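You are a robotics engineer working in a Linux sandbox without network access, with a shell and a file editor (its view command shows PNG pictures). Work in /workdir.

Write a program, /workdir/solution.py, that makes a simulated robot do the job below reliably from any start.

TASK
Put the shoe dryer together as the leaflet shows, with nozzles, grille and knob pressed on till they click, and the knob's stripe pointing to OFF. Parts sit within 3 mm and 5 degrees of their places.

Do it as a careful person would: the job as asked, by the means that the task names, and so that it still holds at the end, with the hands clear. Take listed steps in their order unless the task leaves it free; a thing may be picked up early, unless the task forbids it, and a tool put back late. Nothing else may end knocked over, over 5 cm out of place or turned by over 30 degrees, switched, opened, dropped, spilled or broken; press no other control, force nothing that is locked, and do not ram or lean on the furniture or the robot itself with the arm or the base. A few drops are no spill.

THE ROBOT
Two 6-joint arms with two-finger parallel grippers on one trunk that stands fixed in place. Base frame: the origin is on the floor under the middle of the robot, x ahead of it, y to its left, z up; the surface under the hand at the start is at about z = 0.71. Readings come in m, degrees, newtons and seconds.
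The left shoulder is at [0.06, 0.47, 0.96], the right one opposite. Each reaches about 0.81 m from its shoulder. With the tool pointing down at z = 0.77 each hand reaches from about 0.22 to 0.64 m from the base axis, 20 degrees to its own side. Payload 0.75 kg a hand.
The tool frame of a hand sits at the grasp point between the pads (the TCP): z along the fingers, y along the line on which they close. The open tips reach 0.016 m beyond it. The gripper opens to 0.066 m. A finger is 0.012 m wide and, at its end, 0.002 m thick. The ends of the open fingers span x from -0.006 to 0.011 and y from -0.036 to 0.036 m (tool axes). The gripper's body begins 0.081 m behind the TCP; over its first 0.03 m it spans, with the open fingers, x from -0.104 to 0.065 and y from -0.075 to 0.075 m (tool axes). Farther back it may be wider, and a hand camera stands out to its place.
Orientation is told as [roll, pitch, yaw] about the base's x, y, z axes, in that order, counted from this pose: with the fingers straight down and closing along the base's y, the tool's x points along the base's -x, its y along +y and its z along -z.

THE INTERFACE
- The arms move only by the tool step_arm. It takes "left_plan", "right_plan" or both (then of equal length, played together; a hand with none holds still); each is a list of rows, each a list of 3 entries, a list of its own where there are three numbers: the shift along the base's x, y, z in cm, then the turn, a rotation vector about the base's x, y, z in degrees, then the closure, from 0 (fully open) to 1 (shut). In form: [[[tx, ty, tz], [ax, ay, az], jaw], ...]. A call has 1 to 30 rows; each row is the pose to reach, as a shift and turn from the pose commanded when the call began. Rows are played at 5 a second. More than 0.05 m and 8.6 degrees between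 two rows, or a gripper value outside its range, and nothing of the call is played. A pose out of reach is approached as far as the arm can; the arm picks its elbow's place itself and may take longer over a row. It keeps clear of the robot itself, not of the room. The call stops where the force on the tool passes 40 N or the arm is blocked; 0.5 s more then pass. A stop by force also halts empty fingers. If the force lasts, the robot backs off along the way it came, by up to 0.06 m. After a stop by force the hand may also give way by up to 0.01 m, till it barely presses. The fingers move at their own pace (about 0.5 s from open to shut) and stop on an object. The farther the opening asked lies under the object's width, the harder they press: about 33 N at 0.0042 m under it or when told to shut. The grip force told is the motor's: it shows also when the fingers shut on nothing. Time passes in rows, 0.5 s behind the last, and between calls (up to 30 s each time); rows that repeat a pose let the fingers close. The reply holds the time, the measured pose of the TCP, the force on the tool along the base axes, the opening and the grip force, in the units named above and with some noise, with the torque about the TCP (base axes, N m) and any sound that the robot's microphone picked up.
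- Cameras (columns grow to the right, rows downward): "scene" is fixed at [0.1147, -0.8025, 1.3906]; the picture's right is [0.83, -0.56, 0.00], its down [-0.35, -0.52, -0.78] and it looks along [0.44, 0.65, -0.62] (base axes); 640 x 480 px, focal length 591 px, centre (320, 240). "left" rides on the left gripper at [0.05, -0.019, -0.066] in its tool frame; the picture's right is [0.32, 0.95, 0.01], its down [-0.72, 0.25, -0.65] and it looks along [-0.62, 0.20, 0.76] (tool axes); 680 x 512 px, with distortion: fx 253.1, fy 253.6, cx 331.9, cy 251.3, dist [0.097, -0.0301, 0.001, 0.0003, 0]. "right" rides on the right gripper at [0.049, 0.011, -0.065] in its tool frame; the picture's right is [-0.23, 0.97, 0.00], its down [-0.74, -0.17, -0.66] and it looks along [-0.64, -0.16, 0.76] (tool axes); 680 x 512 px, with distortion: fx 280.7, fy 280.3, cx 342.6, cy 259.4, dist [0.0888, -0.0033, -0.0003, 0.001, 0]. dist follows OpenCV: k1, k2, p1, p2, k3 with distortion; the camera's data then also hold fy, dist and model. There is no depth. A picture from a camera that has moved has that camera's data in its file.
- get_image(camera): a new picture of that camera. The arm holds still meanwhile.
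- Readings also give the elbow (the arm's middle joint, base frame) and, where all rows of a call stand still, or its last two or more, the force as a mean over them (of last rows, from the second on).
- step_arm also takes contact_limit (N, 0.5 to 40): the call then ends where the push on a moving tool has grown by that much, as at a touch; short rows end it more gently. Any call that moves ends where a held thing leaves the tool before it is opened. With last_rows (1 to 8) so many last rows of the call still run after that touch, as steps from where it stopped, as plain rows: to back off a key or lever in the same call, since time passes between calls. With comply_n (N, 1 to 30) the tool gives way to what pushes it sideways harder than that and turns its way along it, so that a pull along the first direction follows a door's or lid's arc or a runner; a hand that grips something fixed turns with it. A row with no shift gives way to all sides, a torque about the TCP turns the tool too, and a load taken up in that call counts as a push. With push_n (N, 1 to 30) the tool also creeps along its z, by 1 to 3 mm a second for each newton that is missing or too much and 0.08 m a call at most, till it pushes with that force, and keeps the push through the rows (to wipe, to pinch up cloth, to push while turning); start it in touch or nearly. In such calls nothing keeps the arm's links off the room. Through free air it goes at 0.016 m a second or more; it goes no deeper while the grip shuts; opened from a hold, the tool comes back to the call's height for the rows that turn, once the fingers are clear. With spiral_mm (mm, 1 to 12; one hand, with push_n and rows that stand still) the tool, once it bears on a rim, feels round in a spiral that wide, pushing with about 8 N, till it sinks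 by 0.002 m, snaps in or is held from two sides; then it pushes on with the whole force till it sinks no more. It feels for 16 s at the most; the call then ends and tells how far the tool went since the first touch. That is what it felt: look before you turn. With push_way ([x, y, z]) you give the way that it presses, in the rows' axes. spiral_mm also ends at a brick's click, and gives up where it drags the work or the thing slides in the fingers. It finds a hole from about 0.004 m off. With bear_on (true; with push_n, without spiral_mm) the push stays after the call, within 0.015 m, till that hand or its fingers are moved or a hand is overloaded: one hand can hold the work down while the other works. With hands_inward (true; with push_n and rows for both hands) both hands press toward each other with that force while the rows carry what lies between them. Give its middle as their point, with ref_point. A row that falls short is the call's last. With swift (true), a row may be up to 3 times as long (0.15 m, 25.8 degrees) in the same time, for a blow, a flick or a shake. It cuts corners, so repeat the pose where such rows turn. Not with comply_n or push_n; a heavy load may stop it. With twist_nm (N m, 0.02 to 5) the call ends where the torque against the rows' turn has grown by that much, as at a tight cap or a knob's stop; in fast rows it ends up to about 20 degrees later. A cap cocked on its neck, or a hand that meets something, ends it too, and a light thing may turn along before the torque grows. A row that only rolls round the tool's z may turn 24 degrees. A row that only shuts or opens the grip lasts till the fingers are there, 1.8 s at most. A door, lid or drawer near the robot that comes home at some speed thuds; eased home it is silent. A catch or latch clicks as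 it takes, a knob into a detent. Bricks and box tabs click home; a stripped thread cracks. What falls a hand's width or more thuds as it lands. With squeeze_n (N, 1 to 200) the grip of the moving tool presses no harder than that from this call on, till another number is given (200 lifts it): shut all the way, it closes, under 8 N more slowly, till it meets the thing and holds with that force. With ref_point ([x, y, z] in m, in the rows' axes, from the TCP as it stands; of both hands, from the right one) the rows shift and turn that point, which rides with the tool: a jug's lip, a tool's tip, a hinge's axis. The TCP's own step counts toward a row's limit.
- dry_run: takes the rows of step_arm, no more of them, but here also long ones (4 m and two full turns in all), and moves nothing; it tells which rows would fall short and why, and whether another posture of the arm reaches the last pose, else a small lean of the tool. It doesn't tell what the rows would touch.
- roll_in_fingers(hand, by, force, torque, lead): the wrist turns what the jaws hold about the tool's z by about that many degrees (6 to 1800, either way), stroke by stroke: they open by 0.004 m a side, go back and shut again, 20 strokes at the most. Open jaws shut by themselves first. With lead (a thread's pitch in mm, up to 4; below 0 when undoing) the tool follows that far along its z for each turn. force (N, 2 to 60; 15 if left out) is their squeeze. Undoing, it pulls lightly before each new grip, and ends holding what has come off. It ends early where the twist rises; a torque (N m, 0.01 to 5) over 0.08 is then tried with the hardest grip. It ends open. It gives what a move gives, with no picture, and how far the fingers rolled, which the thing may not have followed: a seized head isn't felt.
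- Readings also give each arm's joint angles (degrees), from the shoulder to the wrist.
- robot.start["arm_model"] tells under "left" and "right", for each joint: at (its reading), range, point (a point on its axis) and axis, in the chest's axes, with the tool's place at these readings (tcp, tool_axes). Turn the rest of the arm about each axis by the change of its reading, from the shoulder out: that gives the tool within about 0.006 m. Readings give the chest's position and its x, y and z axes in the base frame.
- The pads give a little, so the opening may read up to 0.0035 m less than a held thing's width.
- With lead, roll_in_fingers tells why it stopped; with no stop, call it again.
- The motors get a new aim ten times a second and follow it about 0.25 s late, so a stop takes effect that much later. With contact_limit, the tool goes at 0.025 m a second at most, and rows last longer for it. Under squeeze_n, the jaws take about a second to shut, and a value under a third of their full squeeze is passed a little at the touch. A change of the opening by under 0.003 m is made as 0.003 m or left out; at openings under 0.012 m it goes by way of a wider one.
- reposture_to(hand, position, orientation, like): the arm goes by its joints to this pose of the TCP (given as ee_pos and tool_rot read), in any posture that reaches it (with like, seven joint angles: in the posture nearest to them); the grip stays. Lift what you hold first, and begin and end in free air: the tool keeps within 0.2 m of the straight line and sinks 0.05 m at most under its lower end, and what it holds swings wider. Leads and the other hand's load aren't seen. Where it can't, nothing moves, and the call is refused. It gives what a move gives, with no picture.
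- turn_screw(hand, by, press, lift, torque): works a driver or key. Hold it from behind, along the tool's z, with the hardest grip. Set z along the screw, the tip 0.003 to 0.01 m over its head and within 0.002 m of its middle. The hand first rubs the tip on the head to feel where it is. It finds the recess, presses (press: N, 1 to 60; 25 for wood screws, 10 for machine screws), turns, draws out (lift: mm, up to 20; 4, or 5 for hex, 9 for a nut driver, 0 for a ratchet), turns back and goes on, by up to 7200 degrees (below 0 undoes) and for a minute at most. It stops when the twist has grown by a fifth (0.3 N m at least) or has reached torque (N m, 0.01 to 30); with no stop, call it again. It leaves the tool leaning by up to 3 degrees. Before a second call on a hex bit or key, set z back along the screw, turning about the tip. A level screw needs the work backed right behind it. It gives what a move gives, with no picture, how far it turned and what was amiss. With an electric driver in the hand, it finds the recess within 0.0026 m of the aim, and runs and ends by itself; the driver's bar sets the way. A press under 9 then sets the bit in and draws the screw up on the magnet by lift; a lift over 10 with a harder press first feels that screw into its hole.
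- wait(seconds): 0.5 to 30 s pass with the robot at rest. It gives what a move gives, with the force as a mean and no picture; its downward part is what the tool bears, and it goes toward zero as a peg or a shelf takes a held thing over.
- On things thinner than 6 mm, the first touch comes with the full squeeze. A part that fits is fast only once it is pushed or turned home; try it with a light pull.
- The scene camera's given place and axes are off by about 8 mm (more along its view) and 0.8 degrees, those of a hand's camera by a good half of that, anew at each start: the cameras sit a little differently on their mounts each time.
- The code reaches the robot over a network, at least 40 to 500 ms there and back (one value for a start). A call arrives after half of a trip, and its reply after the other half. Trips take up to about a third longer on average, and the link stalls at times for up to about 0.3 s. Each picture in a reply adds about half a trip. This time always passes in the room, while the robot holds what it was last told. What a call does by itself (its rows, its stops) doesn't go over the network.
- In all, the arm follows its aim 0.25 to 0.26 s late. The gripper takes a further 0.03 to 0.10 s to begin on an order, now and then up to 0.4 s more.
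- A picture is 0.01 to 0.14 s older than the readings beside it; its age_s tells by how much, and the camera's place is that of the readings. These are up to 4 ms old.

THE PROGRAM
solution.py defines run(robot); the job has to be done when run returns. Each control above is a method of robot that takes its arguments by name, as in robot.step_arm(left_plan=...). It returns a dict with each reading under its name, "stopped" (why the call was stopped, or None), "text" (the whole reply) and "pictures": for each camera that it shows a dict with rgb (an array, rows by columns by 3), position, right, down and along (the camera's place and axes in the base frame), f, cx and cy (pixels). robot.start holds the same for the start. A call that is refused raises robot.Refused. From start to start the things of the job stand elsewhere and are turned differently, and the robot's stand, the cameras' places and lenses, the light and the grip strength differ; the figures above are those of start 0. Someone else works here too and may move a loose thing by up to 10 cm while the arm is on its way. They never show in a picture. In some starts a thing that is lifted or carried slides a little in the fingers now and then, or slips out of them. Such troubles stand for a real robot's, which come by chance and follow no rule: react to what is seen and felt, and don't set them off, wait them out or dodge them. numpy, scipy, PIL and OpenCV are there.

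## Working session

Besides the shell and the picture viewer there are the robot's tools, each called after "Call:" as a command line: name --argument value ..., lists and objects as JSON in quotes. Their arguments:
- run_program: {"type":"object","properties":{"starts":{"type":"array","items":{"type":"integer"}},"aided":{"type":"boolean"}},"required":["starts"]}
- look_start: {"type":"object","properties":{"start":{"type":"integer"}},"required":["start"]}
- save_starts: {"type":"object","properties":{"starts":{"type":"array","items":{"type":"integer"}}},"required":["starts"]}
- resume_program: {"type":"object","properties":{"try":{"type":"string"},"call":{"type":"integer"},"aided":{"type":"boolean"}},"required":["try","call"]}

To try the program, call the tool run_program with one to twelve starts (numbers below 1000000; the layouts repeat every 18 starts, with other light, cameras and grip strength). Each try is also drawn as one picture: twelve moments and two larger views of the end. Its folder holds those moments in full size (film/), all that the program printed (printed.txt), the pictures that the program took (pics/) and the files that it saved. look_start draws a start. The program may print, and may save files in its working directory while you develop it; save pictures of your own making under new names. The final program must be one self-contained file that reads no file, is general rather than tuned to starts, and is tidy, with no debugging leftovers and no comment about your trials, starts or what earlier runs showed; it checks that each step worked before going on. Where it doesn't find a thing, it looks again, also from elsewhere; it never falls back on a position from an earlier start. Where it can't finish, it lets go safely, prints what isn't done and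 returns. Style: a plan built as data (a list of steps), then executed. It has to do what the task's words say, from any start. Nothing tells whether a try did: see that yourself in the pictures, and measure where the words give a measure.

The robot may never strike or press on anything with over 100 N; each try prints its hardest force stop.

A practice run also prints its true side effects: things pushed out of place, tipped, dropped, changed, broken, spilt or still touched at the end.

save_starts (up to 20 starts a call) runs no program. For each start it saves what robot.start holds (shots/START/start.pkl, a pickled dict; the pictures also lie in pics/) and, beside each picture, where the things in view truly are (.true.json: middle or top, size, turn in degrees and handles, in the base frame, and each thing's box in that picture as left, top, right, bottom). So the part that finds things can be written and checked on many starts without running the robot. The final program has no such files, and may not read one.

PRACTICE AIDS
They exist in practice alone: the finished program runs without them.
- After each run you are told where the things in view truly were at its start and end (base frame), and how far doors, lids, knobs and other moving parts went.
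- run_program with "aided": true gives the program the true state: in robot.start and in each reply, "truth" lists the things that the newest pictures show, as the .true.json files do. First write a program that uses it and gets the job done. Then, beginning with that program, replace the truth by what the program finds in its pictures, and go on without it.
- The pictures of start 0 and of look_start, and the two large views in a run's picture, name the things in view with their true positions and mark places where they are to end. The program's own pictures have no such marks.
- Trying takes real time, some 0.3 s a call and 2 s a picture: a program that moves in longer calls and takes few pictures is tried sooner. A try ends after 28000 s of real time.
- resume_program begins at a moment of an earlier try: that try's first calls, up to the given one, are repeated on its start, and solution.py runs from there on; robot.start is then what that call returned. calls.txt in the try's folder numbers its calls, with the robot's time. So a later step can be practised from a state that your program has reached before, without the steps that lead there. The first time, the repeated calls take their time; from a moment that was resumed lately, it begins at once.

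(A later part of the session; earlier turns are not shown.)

```bash
cd /workdir && cat src/h_scout.py src/d_shape.py
```

```text
# ---------------------------------------------------------------- looking about

# Poses of the right tool for the first pictures: x, y, z, then heading, lean and facing in degrees.
SURVEY = [(0.30, -0.12, 0.98, 0, 0, 30), (0.49, -0.08, 0.91, 0, 20, 20), (0.42, -0.13, 0.94, -60, 35, 130),
          (0.36, -0.41, 0.92, -60, 40, 110), (0.43, -0.51, 0.92, -50, 15, 120), (0.36, -0.36, 0.93, 40, 25, 40),
          (0.50, -0.36, 0.96, 180, 10, 10), (0.44, -0.39, 0.93, 40, 35, -110), (0.47, -0.15, 0.94, 110, 40, -60),
          (0.38, -0.13, 0.94, 140, 45, 10), (0.50, -0.40, 0.96, 110, 40, -50), (0.39, -0.38, 0.91, 160, 35, 0),
          (0.33, -0.44, 0.97, 110, 40, -30)]
ROUGH_TABLE = 0.71


class Scout:
    """Takes the arms through free air and keeps what is known of the room up to date."""

    def __init__(self, robot):
        self.arms = [Arm(robot, side) for side in ("left", "right")]
        self.room = None

    def other(self, arm):
        return self.arms[arm is self.arms[0]]

    def nearest(self, point):
        return min(self.arms, key=lambda arm: length(arm.shoulder - point))

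    def park(self, arm):
        goal = arm.joints_for(tool_pose([0.33, -0.55 * arm.sign, 1.02], -15 * DEG * arm.sign, 10 * DEG))
        arm.regain_aim()
        if np.abs(arm.q - goal).max() > 8 * DEG:
            arm.follow(self.room.route(arm, goal) if self.room else [goal])

    def travel(self, arm, goal):
        """Take an arm to a posture, with the other arm out of the way."""
        if arm.leeway(goal) < -5.5 * DEG:
            raise Setback(f"the {arm.side} arm can't reach that far")
        self.park(self.other(arm))
        arm.regain_aim()
        if not arm.load:
            arm.set_opening(OPENING)
        arm.follow(self.room.route(arm, goal), 0.6 if arm.load else 0.9)

    def look_round(self, arm, point, distance, count):
        views = []
        for q in viewpoints(self.room, arm, point, distance, count):
            self.travel(arm, q)
            views.append(arm.look())
        return views

    def sweep(self):
        """Pictures of the whole table, by both arms."""
        views = []
        for arm in self.arms:
            self.park(arm)
        for arm in self.arms:
            for x, y, z, *angles in SURVEY:
                heading, lean, facing = np.array(angles) * DEG * [arm.sign, 1, arm.sign]
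                arm.follow([arm.joints_for(tool_pose([x, y * arm.sign, z], heading, lean, heading - facing))])
                views.append(arm.look())
            self.park(arm)
            balance_colours(arm, views)
        return views

    def survey(self):
        """Calibrate the robot, then find the base, the parts and the free space."""
        views, calibration = self.sweep(), Calibration(self.arms)
        calibration.add(views, ROUGH_TABLE + 0.02)
        calibration.solve()
        self.room = Room(find_dryer(Body(BASE, np.eye(4), 1.0), views, ROUGH_TABLE, [12, 12, 10, 1, 1, 6, 3]))
        close = [view for arm in self.arms for view in self.look_round(arm, self.room.base.centre, 0.23, 3)]
        calibration.add(close, ROUGH_TABLE + 0.02)
        miss = calibration.solve()
        views += close
        base = fit(self.room.base, best_views(views, self.room.base.centre, 16, 0.05), [12, 12, 10, 1, 1, 6, 3])
        trace("base", miss, base.match, base.centre, base.scale)  # DEV
        if miss > 0.6 or fit(base, close, [1, 1, 1, 0, 0, 1, 0]).match < 0.45:
            raise Setback("the pictures of the base don't agree")
        level = shift(*base.centre) @ turn("z", np.arctan2(base.pose[1, 0], base.pose[0, 0]))
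        calibration.reframe(level @ inverse(base.pose))
        self.room = Room(base.moved_to(level))
        self.find_parts(views, 0.27)
        self.room.chart(views, calibration.cloud())
        keep("room", [a.errors for a in self.arms], [(b.kind.name, b.pose, b.scale) for b in self.room.bodies], self.room.boards, self.room.flat, self.room.clutter)  # DEV

    def find_parts(self, views, least):
        """Search pictures for the missing parts: on the table, and lost ones on the base as well."""
        room, base = self.room, self.room.base
        searches = [Search(views, room.table, base.scale)]
        if any(part.lost for part in room.parts):
            searches += [Search(views, base.centre[2] + rise, base.scale, (base.centre[:2] - 0.15, (0.3, 0.3)))
                         for rise in (-0.003, 0.02)]
        for kind in filter(room.missing, KIT):
            candidates = [found for search in searches for found in search.candidates(kind, room.known())]
            for found in surest(candidates, room.known(), room.missing(kind), least):
                trace("found", kind.name, found.centre * 100, round(np.arccos(found.pose[2, 2]) / DEG), found.match)  # DEV
                room.note(found)

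    def seek_parts(self, kind):
        """Look for lost parts round their last places and, for a kind that is needed, over the whole table."""
        room = self.room
        for part in [part for part in room.parts if part.lost]:
            if part in room.parts:
                near = np.r_[np.clip(part.centre[:2], (0.25, -0.55), (0.62, 0.55)), room.table + 0.03]
                self.find_parts(self.look_round(self.nearest(near), near, 0.25, 5), 0.42)
        if room.missing(kind):
            views = []
            for arm, x, y in itertools.product(self.arms, (0.3, 0.45, 0.62), (0.05, 0.25, 0.45)):
                views += self.look_round(arm, np.array([x, -y * arm.sign, room.table]), 0.28, 2)
            for part in room.loose():
                part.lost = True
            self.find_parts(views, 0.27)

    def examine(self, arm, part):
        """Look closely at a loose part and at the others round it; tells whether all are in their places."""
        room, views = self.room, self.look_round(arm, part.centre, 0.17, 2)
        around = [other for other in room.loose() if other is not part]
        seen = likelier(fit(part, views, [5, 5, 2, 1, 1, 8, 0], room.known()),
                        best_fit(part, part.pose @ wobbles(part.kind), views, RESTING, room.known()))
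        trace("examined", (seen.centre - part.centre) / MM, angle_between(seen.pose, part.pose) / DEG, np.arccos(min(1, seen.pose[2, 2])) / DEG, seen.match, seen.shown)  # DEV
        part.doubt(seen, 0.33)
        if seen.match > 0.33:
            part.pose = seen.pose
        for other in around:
            near = [view for view in views if length(view.eye - other.centre) < 0.35]
            if near:
                other.doubt(fit(other, near, [3, 3, 1, 2, 2, 6, 0], room.known()), 0.15)
        return not any(other.lost for other in [part, *around])

    def sight_dryer(self, views):
        """The dryer as pictures show it, and how far its sockets have moved; infinite if it doesn't show."""
        dryer = self.room.dryer()
        seen = fit(dryer, views, [3, 3, 0, 0, 0, 1, 0], self.room.loose())
        sockets = np.array(SOCKETS) * MM
        moved = length(to_world(seen.pose, sockets) - to_world(dryer.pose, sockets)).max()
        trace("dryer", moved / MM, seen.match, seen.shown)  # DEV
        return seen, moved if seen.match > 0.38 else np.inf

    def seek_dryer(self, arm):
        """Look at the dryer from all round and find it again if it was moved."""
        views = self.look_round(arm, self.room.base.centre, 0.27, 4)
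        seen, moved = self.sight_dryer(views)
        if np.isinf(moved):
            seen = find_dryer(self.room.dryer(), views, self.room.table, [12, 12, 0, 0, 0, 6, 0])
        if moved > 1 * MM:
            self.room.move_dryer(seen.pose)


# ---------------------------------------------------------------- shapes

CORNERS = np.array([[1, 1], [-1, 1], [-1, -1], [1, -1], [1, 1]])


class Solid:
    """A profile (r, z) swept round an upright axis, or round a rectangle with half sides `core`.

    The profile climbs the outer wall first; `rims` are its corners that show as edges.  In mm."""

    CELL, BORDER = 0.25 * MM, 40

    def __init__(self, profile, rims=(), core=None, at=(0, 0, 0)):
        profile = np.array(profile) * MM
        self.rims, self.at = np.array(rims) * MM, np.array(at) * MM
        self.core = None if core is None else np.array(core) * MM
        self.wall = profile[:profile[:, 1].argmax() + 1]
        low, high = profile.min(0), profile.max(0)
        self.middle = self.at + UP * (low[1] + high[1]) / 2
        self.bound = np.hypot(high[0] if core is None else length(self.core + high[0]), (high[1] - low[1]) / 2)
        self.origin = np.array([0, low[1] - self.BORDER * self.CELL])
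        self.cells = ((high - self.origin) / self.CELL).astype(int) + self.BORDER
        inside = np.zeros(self.cells[::-1] + 1, "u1")
        cv2.fillPoly(inside, [np.round((profile - self.origin) / self.CELL).astype("i4")], 1)
        self.field = (self.CELL * (ndimage.distance_transform_edt(1 - inside)
                                   - ndimage.distance_transform_edt(inside))).astype("f4")

    def shifted(self, offset):
        twin = copy.copy(self)
        twin.at, twin.middle = self.at + offset, self.middle + offset
        return twin

    def distance(self, points):
        """Signed distance of points from the surface."""
        p = points - self.at
        r = length(p[..., :2]) if self.core is None else np.maximum(np.abs(p[..., :2]) - self.core, 0).max(-1)
        cells = (np.stack([r, p[..., 2]], -1) - self.origin) / self.CELL
        within = np.clip(cells, 0, self.cells)
        return sample(self.field, within) + length(cells - within) * self.CELL

    def hides(self, points, eye):
        """Which points the solid hides from an eye."""
        way, offset = unit(eye - points), self.middle - points
        nearest = (offset * way).sum(-1)
        chord = np.sqrt(np.maximum(self.bound ** 2 + nearest ** 2 - length(offset) ** 2, 0))
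        begin, end = np.maximum(nearest - chord, MM), np.minimum(nearest + chord, length(eye - points))
        hidden = end > begin
        if hidden.any():
            steps = begin[hidden, None] + (end - begin)[hidden, None] * np.linspace(0, 1, 32) ** 1.4
            depth = self.distance(points[hidden, None] + steps[..., None] * way[hidden, None])
            hidden[hidden] = depth.min(1) < -0.6 * MM
        return hidden

    def edges(self, eye, spacing):
        """Points and directions along the rims and along the wall's outline, seen from an eye."""
        lines = []
        for r, z in self.rims:
            if self.core is None:
                angles = np.linspace(0, 2 * np.pi, 49)
                lines.append(np.c_[r * np.cos(angles), r * np.sin(angles), np.full(49, z)])
            else:
                lines.append(np.c_[CORNERS * (self.core + r), np.full(5, z)])
        if self.core is None:
            r, z = resampled(self.wall, 4 * len(self.wall) - 3).T
            x, y, height = eye - self.at
            cosine = (r + np.gradient(r, z) * (height - z)) / (np.hypot(x, y) + 1e-9)
            r, z, cosine = (value[np.abs(cosine) < 1] for value in (r, z, cosine))
            for side in (-1, 1) if len(r) > 1 else ():
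                angles = np.arctan2(y, x) + side * np.arccos(cosine)
                lines.append(np.c_[r * np.cos(angles), r * np.sin(angles), z])
        else:
            lines += [np.c_[sign * (self.core + self.wall[:, :1]), self.wall[:, 1]] for sign in CORNERS[:4]]
        starts = np.vstack([line[:-1] for line in lines])
        steps = np.vstack([np.diff(line, axis=0) for line in lines])
        spans = length(np.cross(steps, unit(self.at + starts + steps / 2 - eye))) + 1e-9
        ends = np.cumsum(spans)
        marks = np.arange(spacing / 2, ends[-1], spacing)
        k = np.searchsorted(ends, marks)
        return self.at + starts[k] + steps[k] * (1 - (ends[k] - marks) / spans[k])[:, None], unit(steps[k])


@dataclass(eq=False)
class Kind:
    """A kind of thing; a part's own frame lies at its middle, with z up as assembled."""
    name: str
    solids: list
    tint: tuple = None          # hue and least saturation (0: more than wood's); None for grey
    two_ended: bool = False     # fits either way up
    is_part: bool = True

    @property
    def half(self):
        """Half of its size along its own axes."""
        solid = self.solids[0]
        core = np.zeros(2) if solid.core is None else solid.core
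        return np.r_[core + solid.wall[:, 0].max(), np.ptp(solid.wall[:, 1]) / 2]

    @property
    def is_round(self):
        return self.solids[0].core is None


def part_kind(name, profile, rims, core=None, **traits):
    height = max(z for _, z in profile)
    return Kind(name, [Solid(profile, rims, core, (0, 0, -height / 2))], **traits)


CARTRIDGE = part_kind("cartridge", [(7.4, 0), (7.4, 38.2), (0, 38.2), (0, 0)], [(7.4, 0.3), (7.4, 37.9)],
                      core=(0, 6.7), tint=(121 * DEG, 0.16), two_ended=True)
FILTER = part_kind("filter", [(20.05, 0), (20.05, 18.1), (0, 18.1), (0, 0)], [(19.7, 0.2), (19.7, 17.9)],
                   tint=(240 * DEG, 0.17), two_ended=True)
KNOB = part_kind("knob", [(15.3, 0), (15.3, 18.1), (14.3, 19.1), (0, 19.1), (0, 11), (4, 11), (4, 0)],
                 [(15.2, 0.2), (14.4, 19.1), (4.2, 0)])
STRIPE = Solid([(1.5, -1), (1.5, 0), (0, 0), (0, -1)], [(1.5, 0)], (4.55, 0), (7.6, 0, 10.1))
KNOB.solids.append(STRIPE)
GRILLE = part_kind("grille", [(27.9, 0), (27.9, 22), (0, 22), (0, 19), (24.8, 19), (24.8, 0)],
                   [(27.9, 0.2), (27.8, 21.9), (21.1, 21.7), (16.2, 22), (13.4, 21.9), (7.8, 22)])
CUP = part_kind("drip cup", [(26.8, 0), (26.8, 17.2), (24.1, 17.2), (24.1, 4), (18.2, 4), (18.2, 0)],
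                [(26.6, 0.2), (26.7, 17.1), (24.1, 17), (18.1, 1.7)])
PIPE = part_kind("pipe", [(13.3, 0), (13.3, 114.8), (10.3, 114.8), (10.3, 0)],
                 [(13.3, 1.3), (13.3, 113.5), (10.3, 114.8), (10.3, 0)], tint=(200 * DEG, 0.14))
NOZZLE = part_kind("nozzle", [(18.2, 0), (18.2, 29), (17.3, 34), (14.9, 40), (12.4, 43.4), (9, 46), (0, 46),
                              (0, 14), (13.7, 14), (13.7, 0)],
                   [(18.2, 0), (8.9, 46), (13.7, 2)], tint=(75 * DEG, 0))

# The base's own frame lies in the middle of its deck, with x toward the sockets.
SOCKETS = [(38.5, y, 0) for y in (-89.05, -29.7, 29.7, 89.05)]
WELL, SHAFT, SLOT = (-38.1, 71.7, 0), (-42.95, -71.8, 0), (-38.1, 0, 0)
DECK_HEIGHT = 55 * MM
BASE = Kind("base", [
    Solid([(76.6, -55), (76.6, -4), (73, 0), (0, 0), (0, -55)], core=(0, 43)),
    Solid([(24.4, 0), (24.4, 9.7), (21.8, 10), (20.6, 8.5), (20.6, 0)],
          [(24.4, 9.7), (20.6, 8.5), (17.1, 0.5)], at=WELL),
    Solid([(3.8, 0), (3.8, 9), (2.6, 10), (0, 10), (0, 0)], [(3.8, 0.2)], at=SHAFT),
    Solid([(12.2, 0), (12.2, 13.4), (9.3, 13.8), (8.1, 12.2), (8.1, 0)],
          [(12.2, 13.4), (8.1, 12.2)], (0, 6.65), SLOT),
    *(Solid([(17.8, 0), (17.8, 27.4), (16, 28.8), (13.7, 26), (13.7, 0)],
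            [(17.85, 27.4), (13.65, 26), (11.4, 0.6)], at=at) for at in SOCKETS)], is_part=False)


@dataclass(eq=False)
class Body:
    """One thing in the room."""
    kind: Kind
    pose: np.ndarray
    scale: float
    shown: int = 0              # how many edge points the last fit looked for
    match: float = 0.0          # the share of them that it found
    seat: "Seat" = None         # where it sits on the base
    lost: bool = False          # it is no longer at its pose
    doubts: int = 0             # how often it has seemed so in this place

    @property
    def centre(self):
        return self.pose[:3, 3]

    @property
    def half(self):
        return self.kind.half * self.scale

    def moved_to(self, pose):
        return Body(self.kind, pose, self.scale)

    def doubt(self, seen, least=0.17, patience=1):
        """Count as lost if a fit hardly finds its edges, unless searches have belied that so often."""
        if seen.shown >= 35 and seen.match < least and self.doubts < patience:
            self.lost, self.doubts = True, self.doubts + 1
            trace("LOST", self.kind.name, self.centre * 100, seen.match, seen.shown)  # DEV

    def depth(self):
        """How far its lowest point lies under its middle."""
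        up = np.abs(self.pose[2, :3])
        return self.half @ ([length(up[:2]), 0, up[2]] if self.kind.is_round else up)

    def distance(self, points):
        local = to_local(self.pose, points) / self.scale
        return self.scale * np.min([solid.distance(local) for solid in self.kind.solids], 0)

    def hides(self, points, eye):
        local, eye = (to_local(self.pose, p) / self.scale for p in (points, eye))
        return np.any([solid.hides(local, eye) for solid in self.kind.solids], 0)

    def edges(self, view, others):
        """Points and directions of the edges that a picture should show."""
        eye = to_local(self.pose, view.eye) / self.scale
        spacing = max(1.3 * MM, 0.014 * length(eye)) * (1 if self.kind.is_part else 1.5)
        found = [solid.edges(eye, spacing) for solid in self.kind.solids if len(solid.rims)]
        points = to_world(self.pose, self.scale * np.vstack([f[0] for f in found]))
        ways = np.vstack([f[1] for f in found]) @ self.pose[:3, :3].T
        seen = view.shows(view.project(points))
        sight = self.centre - view.eye
        for body in [self, *others]:
            offset = body.centre - view.eye
            aside = length(offset - sight * np.clip(offset @ sight / (sight @ sight), 0, 1))
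            if aside < length(body.half) + length(self.half) and seen.any():
                seen[seen] = ~body.hides(points[seen], view.eye)
        return points[seen], ways[seen]


# ---------------------------------------------------------------- fitting shapes to pictures

PIXEL = 1 / 300     # the angle in which edge offsets are counted


def edge_evidence(body, view, others, reach):
    """Scan a picture across the edges of a body, `reach` pixels to either side.

    Gives the edge points, by how many pixels each moves as it is shifted, and the edges met:
    on which scan, at what offset, and how convincing."""
    points, ways = body.edges(view, others)
    rays = unit(points - view.eye)
    grain = np.maximum(PIXEL * length(points - view.eye), 0.1 * MM * reach)[:, None]
    across = unit(np.cross(rays, ways))
    offsets = np.arange(-reach - 3, reach + 3.1, 0.6)
    middle = view.project(points)
    step, along = (view.project(points + grain * way) - middle for way in (across, np.cross(across, rays)))
    scan = middle[:, None] + offsets[:, None] * step[:, None]
    colours = sample(view.rgb, scan + np.array([-1, 0, 1])[:, None, None, None] * along[:, None]).mean(0, dtype="f4")
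    slope = length(ndimage.gaussian_filter1d(colours, 1.0, axis=1, order=1))
    peaks = (slope == ndimage.maximum_filter1d(slope, 3)) & (slope > 0.4 * ndimage.maximum_filter1d(slope, 11))
    scans, at = np.nonzero((peaks & view.shows(scan))[:, 4:-4])
    at += 4
    before, top, after = (slope[scans, at + k] for k in (-1, 0, 1))
    offset = offsets[at] + 0.3 * (after - before) / (2 * top - before - after + 1e-6)
    contrast = top / (colours[scans, at].mean(-1) + 40)
    strength = contrast ** 2 / (contrast ** 2 + (0.04 if body.kind.is_part else 0.025) ** 2)
    if body.kind.is_part:
        behind, ahead = (view.likeness(colours[scans, at + k], body.kind.tint) for k in (-4, 4))
        spread = across @ np.vstack([rays, unit(body.centre - view.eye)]).T / PIXEL
        outward = (spread.max(1) < 1).astype(int) - (spread.min(1) > -1)
        drop = np.clip(2 * outward[scans] * (behind - ahead) + (0.2 if body.kind.tint else 1), 0, 1)
        strength *= 0.1 + 0.9 * np.sqrt(np.maximum(behind, ahead)) * np.where(outward[scans], drop, 1)
    return points, across / grain, scans, offset, strength


def fit(body, views, leeway, others=(), axes=np.eye(3), reaches=(10, 5, 3)):
    """A copy of a body, moved until its edges lie on those in the pictures.

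    `leeway` tells how far it may be off: along the axes (mm), about them (degrees) and in size (%)."""
    others = [other for other in others if other is not body]
    body = body.moved_to(body.pose)
    prior = np.diag(1 / (np.array(leeway) * ([MM] * 3 + [DEG] * 3 + [0.01]) + 1e-6) ** 2)
    total = np.zeros(7)
    for reach in reaches:
        if body.kind is KNOB and reach < 6:
            body.pose = body.pose @ turn("z", stripe_angle(body, views))
        points, gains, scans, offsets, strengths = zip(*(edge_evidence(body, v, others, reach) for v in views))
        firsts = np.cumsum([0, *map(len, points)])
        scans = np.concatenate([scan + first for scan, first in zip(scans, firsts)])
        points, gains, offsets, strengths = map(np.concatenate, (points, gains, offsets, strengths))
        levers = points - body.centre
        slopes = np.c_[gains @ axes, np.cross(levers, gains) @ axes, (gains * levers).sum(1)]
        change = np.zeros(7)
        for blur in np.geomspace(0.5 * reach, max(0.7, 0.15 * reach), 10):
            pull = strengths * np.exp(-0.5 * ((offsets - (slopes @ change)[scans]) / blur) ** 2)
            found = np.bincount(scans, pull, len(points))
            weight = 0.3 / (found + 0.25) / max(1, blur)
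            change = np.linalg.solve((slopes.T * weight * found) @ slopes + prior,
                                     slopes.T @ (weight * np.bincount(scans, pull * offsets, len(points)))
                                     - prior @ total)
        total += change
        body.pose = (shift(*body.centre) @ nudge(np.r_[axes @ change[:3], axes @ change[3:6]])
                     @ shift(*-body.centre) @ body.pose)
        body.scale *= 1 + change[6]
    if body.kind is KNOB:
        body.pose = body.pose @ turn("z", stripe_slant(body, views))
    body.shown, body.match = len(points), np.minimum(found, 1).sum() / (len(points) + 8)
    return body


def best_fit(body, poses, views, leeway, others=(), **manner):
    """The best of the fits of a body that begin at several poses."""
    others = [other for other in others if other is not body]
    return max((fit(body.moved_to(pose), views, leeway, others, **manner) for pose in poses),
               key=lambda trial: trial.match)


def likelier(expected, other):
    """Of two fits the expected one, unless the other is clearly better."""
    return other if other.match > expected.match + 0.1 else expected


def stripe_angle(knob, views):
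    """By how much the bright stripe on the knob's top lies off the knob's x axis."""
    angles = np.arange(-180, 180, 2) * DEG
    spokes = turn("z", angles)[:, None, :3, 0] * np.linspace(6, 13, 8)[:, None] * MM + STRIPE.at * UP
    glow = np.zeros(len(angles))
    for view in views:
        if to_local(knob.pose, view.eye)[2] > 0.02:
            pixels = view.project(to_world(knob.pose, spokes * knob.scale))
            level = np.median(sample(view.rgb, pixels).min(-1), 1)
            glow += np.maximum(level - ndimage.grey_opening(level, 25, mode="wrap"), 0)
    glow = ndimage.gaussian_filter1d(glow, 4, mode="wrap")
    return angles[glow.argmax()] if glow.max() > 8 else 0.0


def stripe_slant(knob, views):
    """The same angle once it is small, told finely by the run of the stripe's middle line."""
    x, y = np.mgrid[3:12.1:0.5, -4.5:4.51:0.1]
    grid = to_world(knob.pose, (np.stack([x, y, 0 * x], -1) * MM + STRIPE.at * UP) * knob.scale)
    total, weight = 0.0, 1 / (6 * DEG) ** 2
    for view in views:
        pixels = view.project(grid)
        level = sample(view.rgb, pixels).mean(-1)
        low, high = np.percentile(level, (35, 88), axis=1, keepdims=True)
        if to_local(knob.pose, view.eye)[2] > 0.03 and view.shows(pixels).all() and (high - low).min() > 12:
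            bright = np.clip(2 * (level - low) / (high - low) - 0.5, 0, 1)
            line, scatter = np.polyfit(x[:, 0], (bright * y).sum(1) / bright.sum(1), 1, full=True)[:2]
            doubt = (4 * DEG * length(view.eye - knob.centre)) ** 2 + 0.02 * scatter[0]
            total, weight = total + line[0] / doubt, weight + 1 / doubt
    return total / weight
```

```bash
cd /workdir && cat src/c_view.py src/e_find.py
```

```text
# ---------------------------------------------------------------- pictures

# Cross-sections of a finger: z, its x range, and its y range outward from the pad.
FINGER = np.array([[17, -2.4, 7.8, 0, 1.6], [-30, -21, 17.2, 5, 23], [-38, -24, 23, 4, 26],
                   [-60, -33, 28, 0, 32], [-100, -33, 22, 0, 42]]) * MM


def sample(image, pixels):
    """Interpolated image values at pixels of any array shape; zero outside the image."""
    flat = pixels.reshape(-1, 2).astype("f4")
    grid = np.vstack([flat, np.zeros((1024 - len(flat) % 1024, 2), "f4")]).reshape(-1, 1024, 2)
    values = cv2.remap(image, grid, None, cv2.INTER_LINEAR).reshape((-1,) + image.shape[2:])
    return values[:len(flat)].reshape(pixels.shape[:-1] + image.shape[2:])


class View:
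    """A hand camera's picture with its lens, its place and the part hidden by the fingers."""

    def __init__(self, arm, picture):
        self.arm, self.q, self.width, self.rgb = arm, arm.q, arm.width, picture["rgb"]
        self.focal = np.array([picture["f"], picture.get("fy", picture["f"])])
        self.centre = np.array([picture["cx"], picture["cy"]]) - 0.5
        self.distortion = np.array(picture.get("dist", np.zeros(5)), float)
        told = shift(*picture["position"])
        axes = np.array([picture["right"], picture["down"], picture["along"]])
        told[:3, :3] = Rotation.from_matrix(axes.T).as_matrix()
        self.bracket = inverse(arm.tool_at(self.q, as_read=True)) @ told
        self.locate()

    def locate(self):
        """Place the picture by its arm's present calibration."""
        self.tool = self.arm.tool_at(self.q)
        self.pose = self.tool @ self.bracket @ self.arm.mount
        self.eye = self.pose[:3, 3]
        hidden = np.zeros(self.rgb.shape[:2], "u1")
        for side, pair in itertools.product((-1, 1), zip(FINGER, FINGER[1:])):
            corners = np.array([[x, side * (self.width / 2 + y), row[0]]
                                for row in np.linspace(*pair, 8) for x in row[1:3] for y in row[3:]])
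            local = to_local(self.pose, to_world(self.tool, corners))
            local[:, 2] = np.maximum(local[:, 2], 3 * MM)
            cv2.fillConvexPoly(hidden, cv2.convexHull(self.pixels(local).astype("i4")), 1)
        hidden[[0, -1]] = hidden[:, [0, -1]] = 1
        self.clear = 1 - cv2.dilate(hidden, np.ones((11, 11), "u1"))

    def pixels(self, local):
        x, y = (local[..., k] / np.maximum(local[..., 2], 1e-5) for k in (0, 1))
        k1, k2, p1, p2, k3 = self.distortion
        r2 = np.minimum(x * x + y * y, 3.2)
        gain = 1 + r2 * (k1 + r2 * (k2 + r2 * k3)) + 2 * np.clip(p1 * y + p2 * x, -0.1, 0.1)
        return np.stack([x * gain + p2 * r2, y * gain + p1 * r2], -1) * self.focal + self.centre

    def project(self, points):
        return self.pixels(to_local(self.pose, points))

    def rays(self, pixels):
        """Unit directions of pixels in the camera's axes."""
        lens = np.array([[self.focal[0], 0, self.centre[0]], [0, self.focal[1], self.centre[1]], [0, 0, 1]])
        flat = cv2.undistortPointsIter(np.asarray(pixels, float).reshape(-1, 1, 2), lens,
                                       self.distortion, None, None, (3, 50, 1e-7))[:, 0]
        return unit(np.c_[flat, np.ones(len(flat))])

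    def shows(self, pixels):
        return sample(self.clear, pixels) > 0

    def from_above(self, ground):
        """The picture laid on a level grid, and how well each cell is seen (0 to 1)."""
        coarse, size = ground[2::5, 2::5], ground.shape[1::-1]
        source = cv2.resize(self.project(coarse).astype("f4"), size)
        sight = self.eye - coarse
        worth = np.clip((0.6 - length(sight)) / 0.3, 0, 1) * np.clip(3 * unit(sight)[..., 2] - 0.9, 0, 1)
        clear = cv2.remap(self.clear, source, None, cv2.INTER_NEAREST)
        return cv2.remap(self.rgb, source, None, cv2.INTER_CUBIC), cv2.resize(worth.astype("f4"), size) * clear

    def likeness(self, colours, tint):
        """How much colours of this picture look like a tint: its hue and least saturation."""
        hue, saturation = hue_and_saturation(colours / self.arm.white)
        if tint is None:
            return np.clip(2 - 2 * saturation / self.arm.wood, 0, 1)
        least = tint[1] or 1.45 * self.arm.wood
        return (np.clip(0.5 + 2 * (saturation / least - 1), 0, 1)
                * np.clip(3.2 - np.abs(wrapped(hue - tint[0])) / (10 * DEG), 0, 1))


def hue_and_saturation(colours):
    red, green, blue = np.moveaxis(np.log(colours + 10), -1, 0)
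    u, v = (red - green) / 2 ** 0.5, (red + green - 2 * blue) / 6 ** 0.5
    return np.arctan2(v, u), np.hypot(u, v)


def balance_colours(arm, views):
    """Learn the colour cast of an arm's camera, and how saturated wood looks to it."""
    colours = np.vstack([cv2.resize(view.rgb, None, fx=1 / 8, fy=1 / 8, interpolation=cv2.INTER_AREA)
                         .reshape(-1, 3) for view in views if view.arm is arm]).astype("f4")
    bright = colours[(colours.min(1) > 0.6 * np.percentile(colours.min(1), 99)) & (colours.max(1) < 250)]
    bright /= bright.mean(1, keepdims=True)
    for reach in (0.25, 0.15, 0.1, 0.06, 0.06):
        arm.white = bright[length(bright - arm.white) < reach].mean(0)
    hue, saturation = hue_and_saturation(colours[colours[:, 0] > 110] / arm.white)
    woody = saturation[(np.abs(hue - 66 * DEG) < 12 * DEG) & (saturation > 0.15)]
    if len(woody):
        arm.wood = float(np.clip(np.median(woody), 0.22, 0.45))


def ground_grid(corner, size, step, height):
    """Points of a level rectangle; x runs along the rows and y along the columns."""
    x, y = (corner[k] + step * np.arange(5 * round(size[k] / step / 5)) for k in (0, 1))
    return np.stack(np.broadcast_arrays(x[:, None], y, height), -1)


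# ---------------------------------------------------------------- self-calibration

ERROR_SPREAD = np.r_[np.array([0.6, 0.6, 0.6, 2, 2, 2]) * DEG, [5 * MM] * 3, [0.35 * DEG] * 3,
                     [2 * MM] * 3, [0.2 * DEG] * 3]


def landmarks(view, height):
    """Rays and descriptors of features in a picture, as taken and as seen from straight above."""
    sift = cv2.SIFT_create(1200, contrastThreshold=0.012, edgeThreshold=8)
    step = 0.8 * MM
    ground = ground_grid((0.15, view.eye[1] - 0.45), (0.75, 0.9), step, height)
    plan, worth = view.from_above(ground)
    layers = [(view.rgb, view.clear, lambda at: at),
              (plan, (worth > 0.03).astype("u1"),
               lambda at: view.project(ground[0, 0] + np.c_[at[:, ::-1], 0 * at[:, 0]] * step))]
    found = []
    for image, mask, to_picture in layers:
        grey = cv2.cvtColor(image, cv2.COLOR_RGB2GRAY)
        spots, marks = sift.detectAndCompute(grey, cv2.erode(mask, np.ones((5, 5), "u1")))
        if len(spots) < 2:
            found.append(None)
            continue
        rays = view.rays(to_picture(np.array([spot.pt for spot in spots]) - 0.25))
        found.append((rays, np.sqrt(marks / marks.sum(1, keepdims=True))))
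    return found


def shared_rays(first, second):
    """The rays of the features that two pictures have in common, n x 2 x 3."""
    pairs = [np.zeros((0, 2, 3))]
    for a, b in zip(first, second):
        if a and b:
            likeness = a[1] @ b[1].T
            rows, best, back = np.arange(len(likeness)), likeness.argmax(1), likeness.argmax(0)
            top = likeness[rows, best]
            likeness[rows, best] = 0
            sure = (back[best] == rows) & (top > 0.88) & (1 - top < 0.55 * (1 - likeness.max(1)))
            pairs.append(np.stack([a[0][sure], b[0][best[sure]]], 1))
    pairs = np.vstack(pairs)
    if len(pairs) < 12:
        return pairs[:0]
    flat = pairs[..., :2] / pairs[..., 2:]
    agree = cv2.findEssentialMat(flat[:, 0].copy(), flat[:, 1].copy(), np.eye(3),
                                 cv2.USAC_DEFAULT, 0.999, 1.5 / 260)[1]
    return pairs[agree.ravel() > 0] if agree is not None and agree.sum() >= 10 else pairs[:0]


class Calibration:
    """Finds the errors of joints and cameras that make the rays to common features meet."""

    def __init__(self, arms):
        self.arms, self.views, self.features, self.pairs = arms, [], [], []

    def add(self, views, height):
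        for view in views:
            features = landmarks(view, height)
            for index, other in enumerate(self.features):
                rays = shared_rays(other, features)
                if len(rays):
                    self.pairs.append((index, len(self.views), rays[::1 + len(rays) // 150]))
            self.views.append(view)
            self.features.append(features)

    def misses(self, errors):
        """By how many pixels each pair of rays fails to meet."""
        poses = np.zeros((len(self.views), 4, 4))
        for arm, own in zip(self.arms, errors.reshape(-1, 18)):
            arm.correct(own)
            mine = [k for k, view in enumerate(self.views) if view.arm is arm]
            poses[mine] = (arm.tool_at(np.array([self.views[k].q for k in mine]))
                           @ np.array([self.views[k].bracket for k in mine]) @ arm.mount)
        a, b = (np.vstack([pair[2][:, k] @ poses[pair[k], :3, :3].T for pair in self.pairs]) for k in (0, 1))
        base = np.repeat(unit(np.array([poses[i, :3, 3] - poses[j, :3, 3] for i, j, _ in self.pairs])),
                         [len(pair[2]) for pair in self.pairs], axis=0)
        spread = 2.01 - (base * a).sum(1) ** 2 - (base * b).sum(1) ** 2
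        return 260 * (base * np.cross(a, b)).sum(1) / np.sqrt(spread)

    def solve(self):
        """Calibrate the arms; returns the typical miss that is left, in pixels."""
        errors = np.concatenate([arm.errors for arm in self.arms])
        prior = np.tile(1 / ERROR_SPREAD ** 2, len(self.arms))
        for _ in range(30):
            miss = self.misses(errors)
            slopes = np.array([self.misses(errors + step) - miss for step in 1e-6 * np.eye(len(errors))]) / 1e-6
            scale = 2.5 * np.median(np.abs(miss))
            weighted = slopes / (scale ** 2 + miss ** 2) * 0.3
            change = np.linalg.solve(weighted @ slopes.T + np.diag(prior), weighted @ miss + prior * errors)
            errors = errors - change
            if np.abs(change).max() < 3e-5:
                break
        miss = np.median(np.abs(self.misses(errors)))
        for view in self.views:
            view.locate()
        return miss

    def reframe(self, move):
        """Move the frame that the arms and their pictures are placed in."""
        for arm in self.arms:
            arm.correct(np.r_[arm.errors[:12], twist_of(shift(*-arm.shoulder) @ move @ arm.root)])
        for view in self.views:
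            view.locate()

    def cloud(self):
        """Where the features lie whose rays cross cleanly."""
        points = []
        for i, j, rays in self.pairs:
            first, second = self.views[i], self.views[j]
            a, b = rays[:, 0] @ first.pose[:3, :3].T, rays[:, 1] @ second.pose[:3, :3].T
            normal, base = np.cross(a, b), second.eye - first.eye
            along = (np.cross(base, b) * normal).sum(1) / (length(normal) ** 2 + 1e-9)
            clean = (length(normal) > 0.15) & (np.abs(unit(normal) @ base) < 0.7 * MM) & (along > 0.05)
            points.append((first.eye + a * along[:, None])[clean])
        return np.vstack(points)


# ---------------------------------------------------------------- finding things

WORK_AREA = ((0.16, -0.68), (0.6, 1.32))     # corner and size
RESTING = [9, 9, 6, 15, 15, 25, 0]           # the leeway for fitting a part that lies about


def best_views(views, point, count, size=0.02):
    """The nearest pictures that show a place whole."""
    corners = point + size * np.r_[np.eye(3), -np.eye(3)]
    shares = [view.shows(view.project(corners)).mean() for view in views]
    order = sorted(range(len(views)), key=lambda k: length(views[k].eye - point) / (shares[k] + 1e-3))
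    return [views[k] for k in order[:count] if shares[k] > 0.3]


def overlay(views, ground, measure):
    """The mean over pictures of a measure taken on a level grid: what lies at that level adds up."""
    total, weight = 0, 0.1
    for view in views:
        plan, worth = view.from_above(ground)
        worth = cv2.erode(worth, np.ones((3, 3), "u1"))
        total, weight = total + worth * measure(view, plan.astype("f4")), weight + worth
    return total / weight


def peaks(heat, apart, count, least):
    cells = np.argwhere((heat == ndimage.maximum_filter(heat, apart)) & (heat > least))
    return sorted(map(tuple, cells), key=lambda cell: -heat[cell])[:count]


def bar_filter(heat, half, margin, heading):
    """The mean in a turned rectangle around each cell, less the mean in a margin round it; in cells."""
    reach = int(np.hypot(*half) + 1.5 * margin)
    x, y = np.mgrid[-reach:reach + 1, -reach:reach + 1]
    beyond = np.maximum(np.abs(x * np.cos(heading) + y * np.sin(heading)) - half[0],
                        np.abs(y * np.cos(heading) - x * np.sin(heading)) - half[1])
    inner = np.clip(0.5 - beyond, 0, 1)
    outer = np.clip(margin + 0.5 - beyond, 0, 1) - inner
    return cv2.filter2D(heat.astype("f4"), -1, inner / inner.sum() - outer / outer.sum(),
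                        borderType=cv2.BORDER_CONSTANT)


def base_guesses(views, table):
    """Poses at which a white block of the base's size stands, the likeliest first."""
    def whiteness(view, plan):
        glare = np.percentile(view.rgb[::8, ::8, 1], 97)
        return view.likeness(plan, None) * np.clip(3 * plan[..., 1] / glare - 1.2, 0, 1)

    step = 4 * MM
    ground = ground_grid(*WORK_AREA, step, table + 0.9 * DECK_HEIGHT)
    white = overlay(views, ground, whiteness)
    headings = np.arange(-90, 90, 3) * DEG
    heat = np.array([bar_filter(white, BASE.half[:2] / step, 6, heading) for heading in headings])
    places = [shift(*ground[cell][:2], table + DECK_HEIGHT) @ turn("z", headings[heat.argmax(0)[cell]])
              for cell in peaks(heat.max(0), 15, 2, 0.1)]
    offsets = sorted(itertools.product((0, -0.01, 0.01), repeat=2), key=np.linalg.norm)
    return [place @ shift(*offset) @ turn("z", half_turn)
            for offset in offsets for place in places for half_turn in (0, np.pi)]


def find_dryer(dryer, views, table, leeway):
    """The dryer, fitted to the place where the pictures show it."""
    for guess in base_guesses(views, table):
        seen = fit(dryer.moved_to(guess), best_views(views, guess[:3, 3], 10, 0.05) or views, leeway,
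                   reaches=(14, 9, 5, 3))
        if seen.match > 0.48:
            return seen
    raise Setback("the dryer's base was not found")


def edge_directions(view, plan):
    """Edges as complex numbers: their strength, and twice the direction across them."""
    smooth = cv2.GaussianBlur(plan, (0, 0), 0.7)
    slope = cv2.Sobel(smooth, -1, 0, 1) + 1j * cv2.Sobel(smooth, -1, 1, 0)
    doubled = (slope * slope) @ np.ones(3, "f4") / (8 * smooth[..., 1] + 320) ** 2
    return doubled / (np.abs(doubled) + 0.08 ** 2)


def stances(kind):
    """The ways in which a part can rest on the table."""
    upright = [np.eye(4)] if kind.two_ended else [np.eye(4), turn("x", np.pi)]
    headings = turn("z", np.arange(0, 180 if kind.two_ended else 360, 45) * DEG)
    if kind.is_round:
        return upright + [*(headings @ turn("y", np.pi / 2))]
    return [heading @ side for side in (np.eye(4), turn("x", np.pi / 2), turn("y", np.pi / 2))
            for heading in headings]


class Search:
    """Looks in a set of pictures for loose parts that rest at about one level."""

    def __init__(self, views, level, scale, area=WORK_AREA):
        self.views, self.level, self.scale, self.area = views, level, scale, area
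        self.edge_maps = []

    def tint_map(self, kind, height):
        ground = ground_grid(*self.area, 3 * MM, self.level + height)
        return ground, overlay(self.views, ground, lambda view, plan: view.likeness(plan, kind.tint))

    def blob_guesses(self, kind):
        ground, heat = self.tint_map(kind, 0.02)
        heat = ndimage.gaussian_filter(heat, 3) - 0.7 * ndimage.gaussian_filter(heat, 9)
        return [(ground[cell], stances(kind)) for cell in peaks(heat, 9, 9, 0.1)]

    def pipe_guesses(self):
        ground, low = self.tint_map(PIPE, 0.018)
        upright = np.minimum(low, self.tint_map(PIPE, 0.1)[1]) * self.tint_map(PIPE, 0.06)[1]
        headings = np.arange(0, 180, 7.5) * DEG
        lying = np.array([bar_filter(low, (19, 4.5), 3, heading) for heading in headings])
        return ([(ground[cell], [np.eye(4)]) for cell in peaks(ndimage.gaussian_filter(upright, 2.5), 9, 6, 0.1)]
                + [(ground[cell], [turn("z", headings[lying.argmax(0)[cell]]) @ turn("y", np.pi / 2)])
                   for cell in peaks(lying.max(0), 9, 6, 0.35)])

    def ring_guesses(self, kind):
        step = 1.5 * MM
        if not self.edge_maps:
            for height in (0.017, 0.022, 0.027):
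                ground = ground_grid(*self.area, step, self.level + height)
                self.edge_maps.append((ground, overlay(self.views, ground, edge_directions)))
        x, y = np.mgrid[-24:25, -24:25]
        ring = np.exp(-0.5 * (np.hypot(x, y) - kind.half[0] * self.scale / step) ** 2)
        ring = ring / ring.sum() * np.exp(2j * np.arctan2(y, x))
        heat = np.max([sum(cv2.filter2D(part(edges).astype("f4"), -1, part(ring).astype("f4"))
                           for part in (np.real, np.imag)) for _, edges in self.edge_maps], 0)
        return [(self.edge_maps[0][0][cell], stances(kind)[:2]) for cell in peaks(heat, 17, 12, 0.08)]

    def stripe_guesses(self):
        def brightness(_, plan):
            level = np.log(plan.min(-1) + 15)
            return level - cv2.morphologyEx(level, cv2.MORPH_OPEN, np.ones((6, 6), "u1"))

        guesses, headings = [], np.arange(0, 180, 15) * DEG
        for height in (0.019, 0.027):
            ground = ground_grid(*self.area, 1.5 * MM, self.level + height)
            bright = overlay(self.views, ground, brightness)
            heat = np.array([bar_filter(bright, (4.3, 1.2), 4, heading) for heading in headings])
            for cell, back in itertools.product(peaks(heat.max(0), 21, 3, 0.2), (0, np.pi)):
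                rest = turn("z", headings[heat.argmax(0)[cell]] + back)
                guesses.append((ground[cell] - STRIPE.at[0] * rest[:3, 0], [rest]))
        return guesses

    def candidates(self, kind, others):
        """What may be parts of a kind apart from the others, each with the pictures that show it."""
        guesses = (self.pipe_guesses() if kind is PIPE else self.blob_guesses(kind) if kind.tint else
                   self.ring_guesses(kind) + (self.stripe_guesses() if kind is KNOB else []))
        tried = []
        for place, rests in guesses:
            views = best_views(self.views, place, 7)
            if not views or any(other.kind.is_part and length(other.centre - place) < 0.02 for other in others):
                continue
            body = Body(kind, np.eye(4), self.scale)
            poses = [shift(*place[:2], self.level + 5 * MM + body.moved_to(rest).depth()) @ rest for rest in rests]
            body = best_fit(body, poses, views, RESTING, others)
            if body.match > 0.25:
                tried.append((best_fit(body, body.pose @ wobbles(kind), views, RESTING, others), views))
        return tried


def surest(candidates, others, count, least):
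    """Up to so many of the candidates, each in a place of its own and with a rating of at least so much."""
    found = []
    while candidates and len(found) < count:
        ratings = [rating(body, views, [*others, *found]) for body, views in candidates]
        trace("rated", candidates[0][0].kind.name, np.sort(ratings)[::-1][:3])  # DEV
        if max(ratings) < least:
            break
        found.append(candidates.pop(int(np.argmax(ratings)))[0])
    return found


def wobbles(kind):
    """Small turns, and an about-turn, that get a fit out of a false rest."""
    tips = [turn(axis, angle * DEG) for axis in "xy" for angle in (-18, 18)]
    return np.array([np.eye(4), *tips, turn("x", np.pi)])[:1 if kind is PIPE else 5 if kind.two_ended else 6]


def rating(body, views, others):
    """How surely a fitted body is there: by its edges, and by the colours in its outline."""
    if any(other.distance(body.centre) < 4 * MM or length(other.centre - body.centre) < 0.02 * other.kind.is_part
           for other in others):
        return 0.0
    shares = []
    for view in views:
        points = body.edges(view, others)[0]
        points = np.vstack([body.centre + (points - body.centre) * part for part in (0.4, 0.65, 0.9)])
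        pixels = view.project(points)
        if body.kind is KNOB and (view.eye - body.centre) @ body.pose[:3, 2] > 0:
            stripe = to_world(body.pose, STRIPE.at + np.outer([-4, 0, 4], [MM, 0, 0]))
            gaps = length(np.cross(stripe[:, None] - view.eye, unit(points - view.eye)))
            pixels = pixels[gaps.min(0) > 4.5 * MM]
        if len(pixels) > 20:
            colours = sample(view.rgb, pixels)
            fitting = view.likeness(colours, body.kind.tint)
            if not body.kind.tint:
                fitting = 1 - 4 * fitting * (colours[:, 2] > 1.7 * np.percentile(colours[:, 2], 40) + 12)
            shares.append(fitting.mean())
    return body.match * np.clip(np.percentile(shares, 60) / 0.8, 0, 1) if shares else 0.0
```

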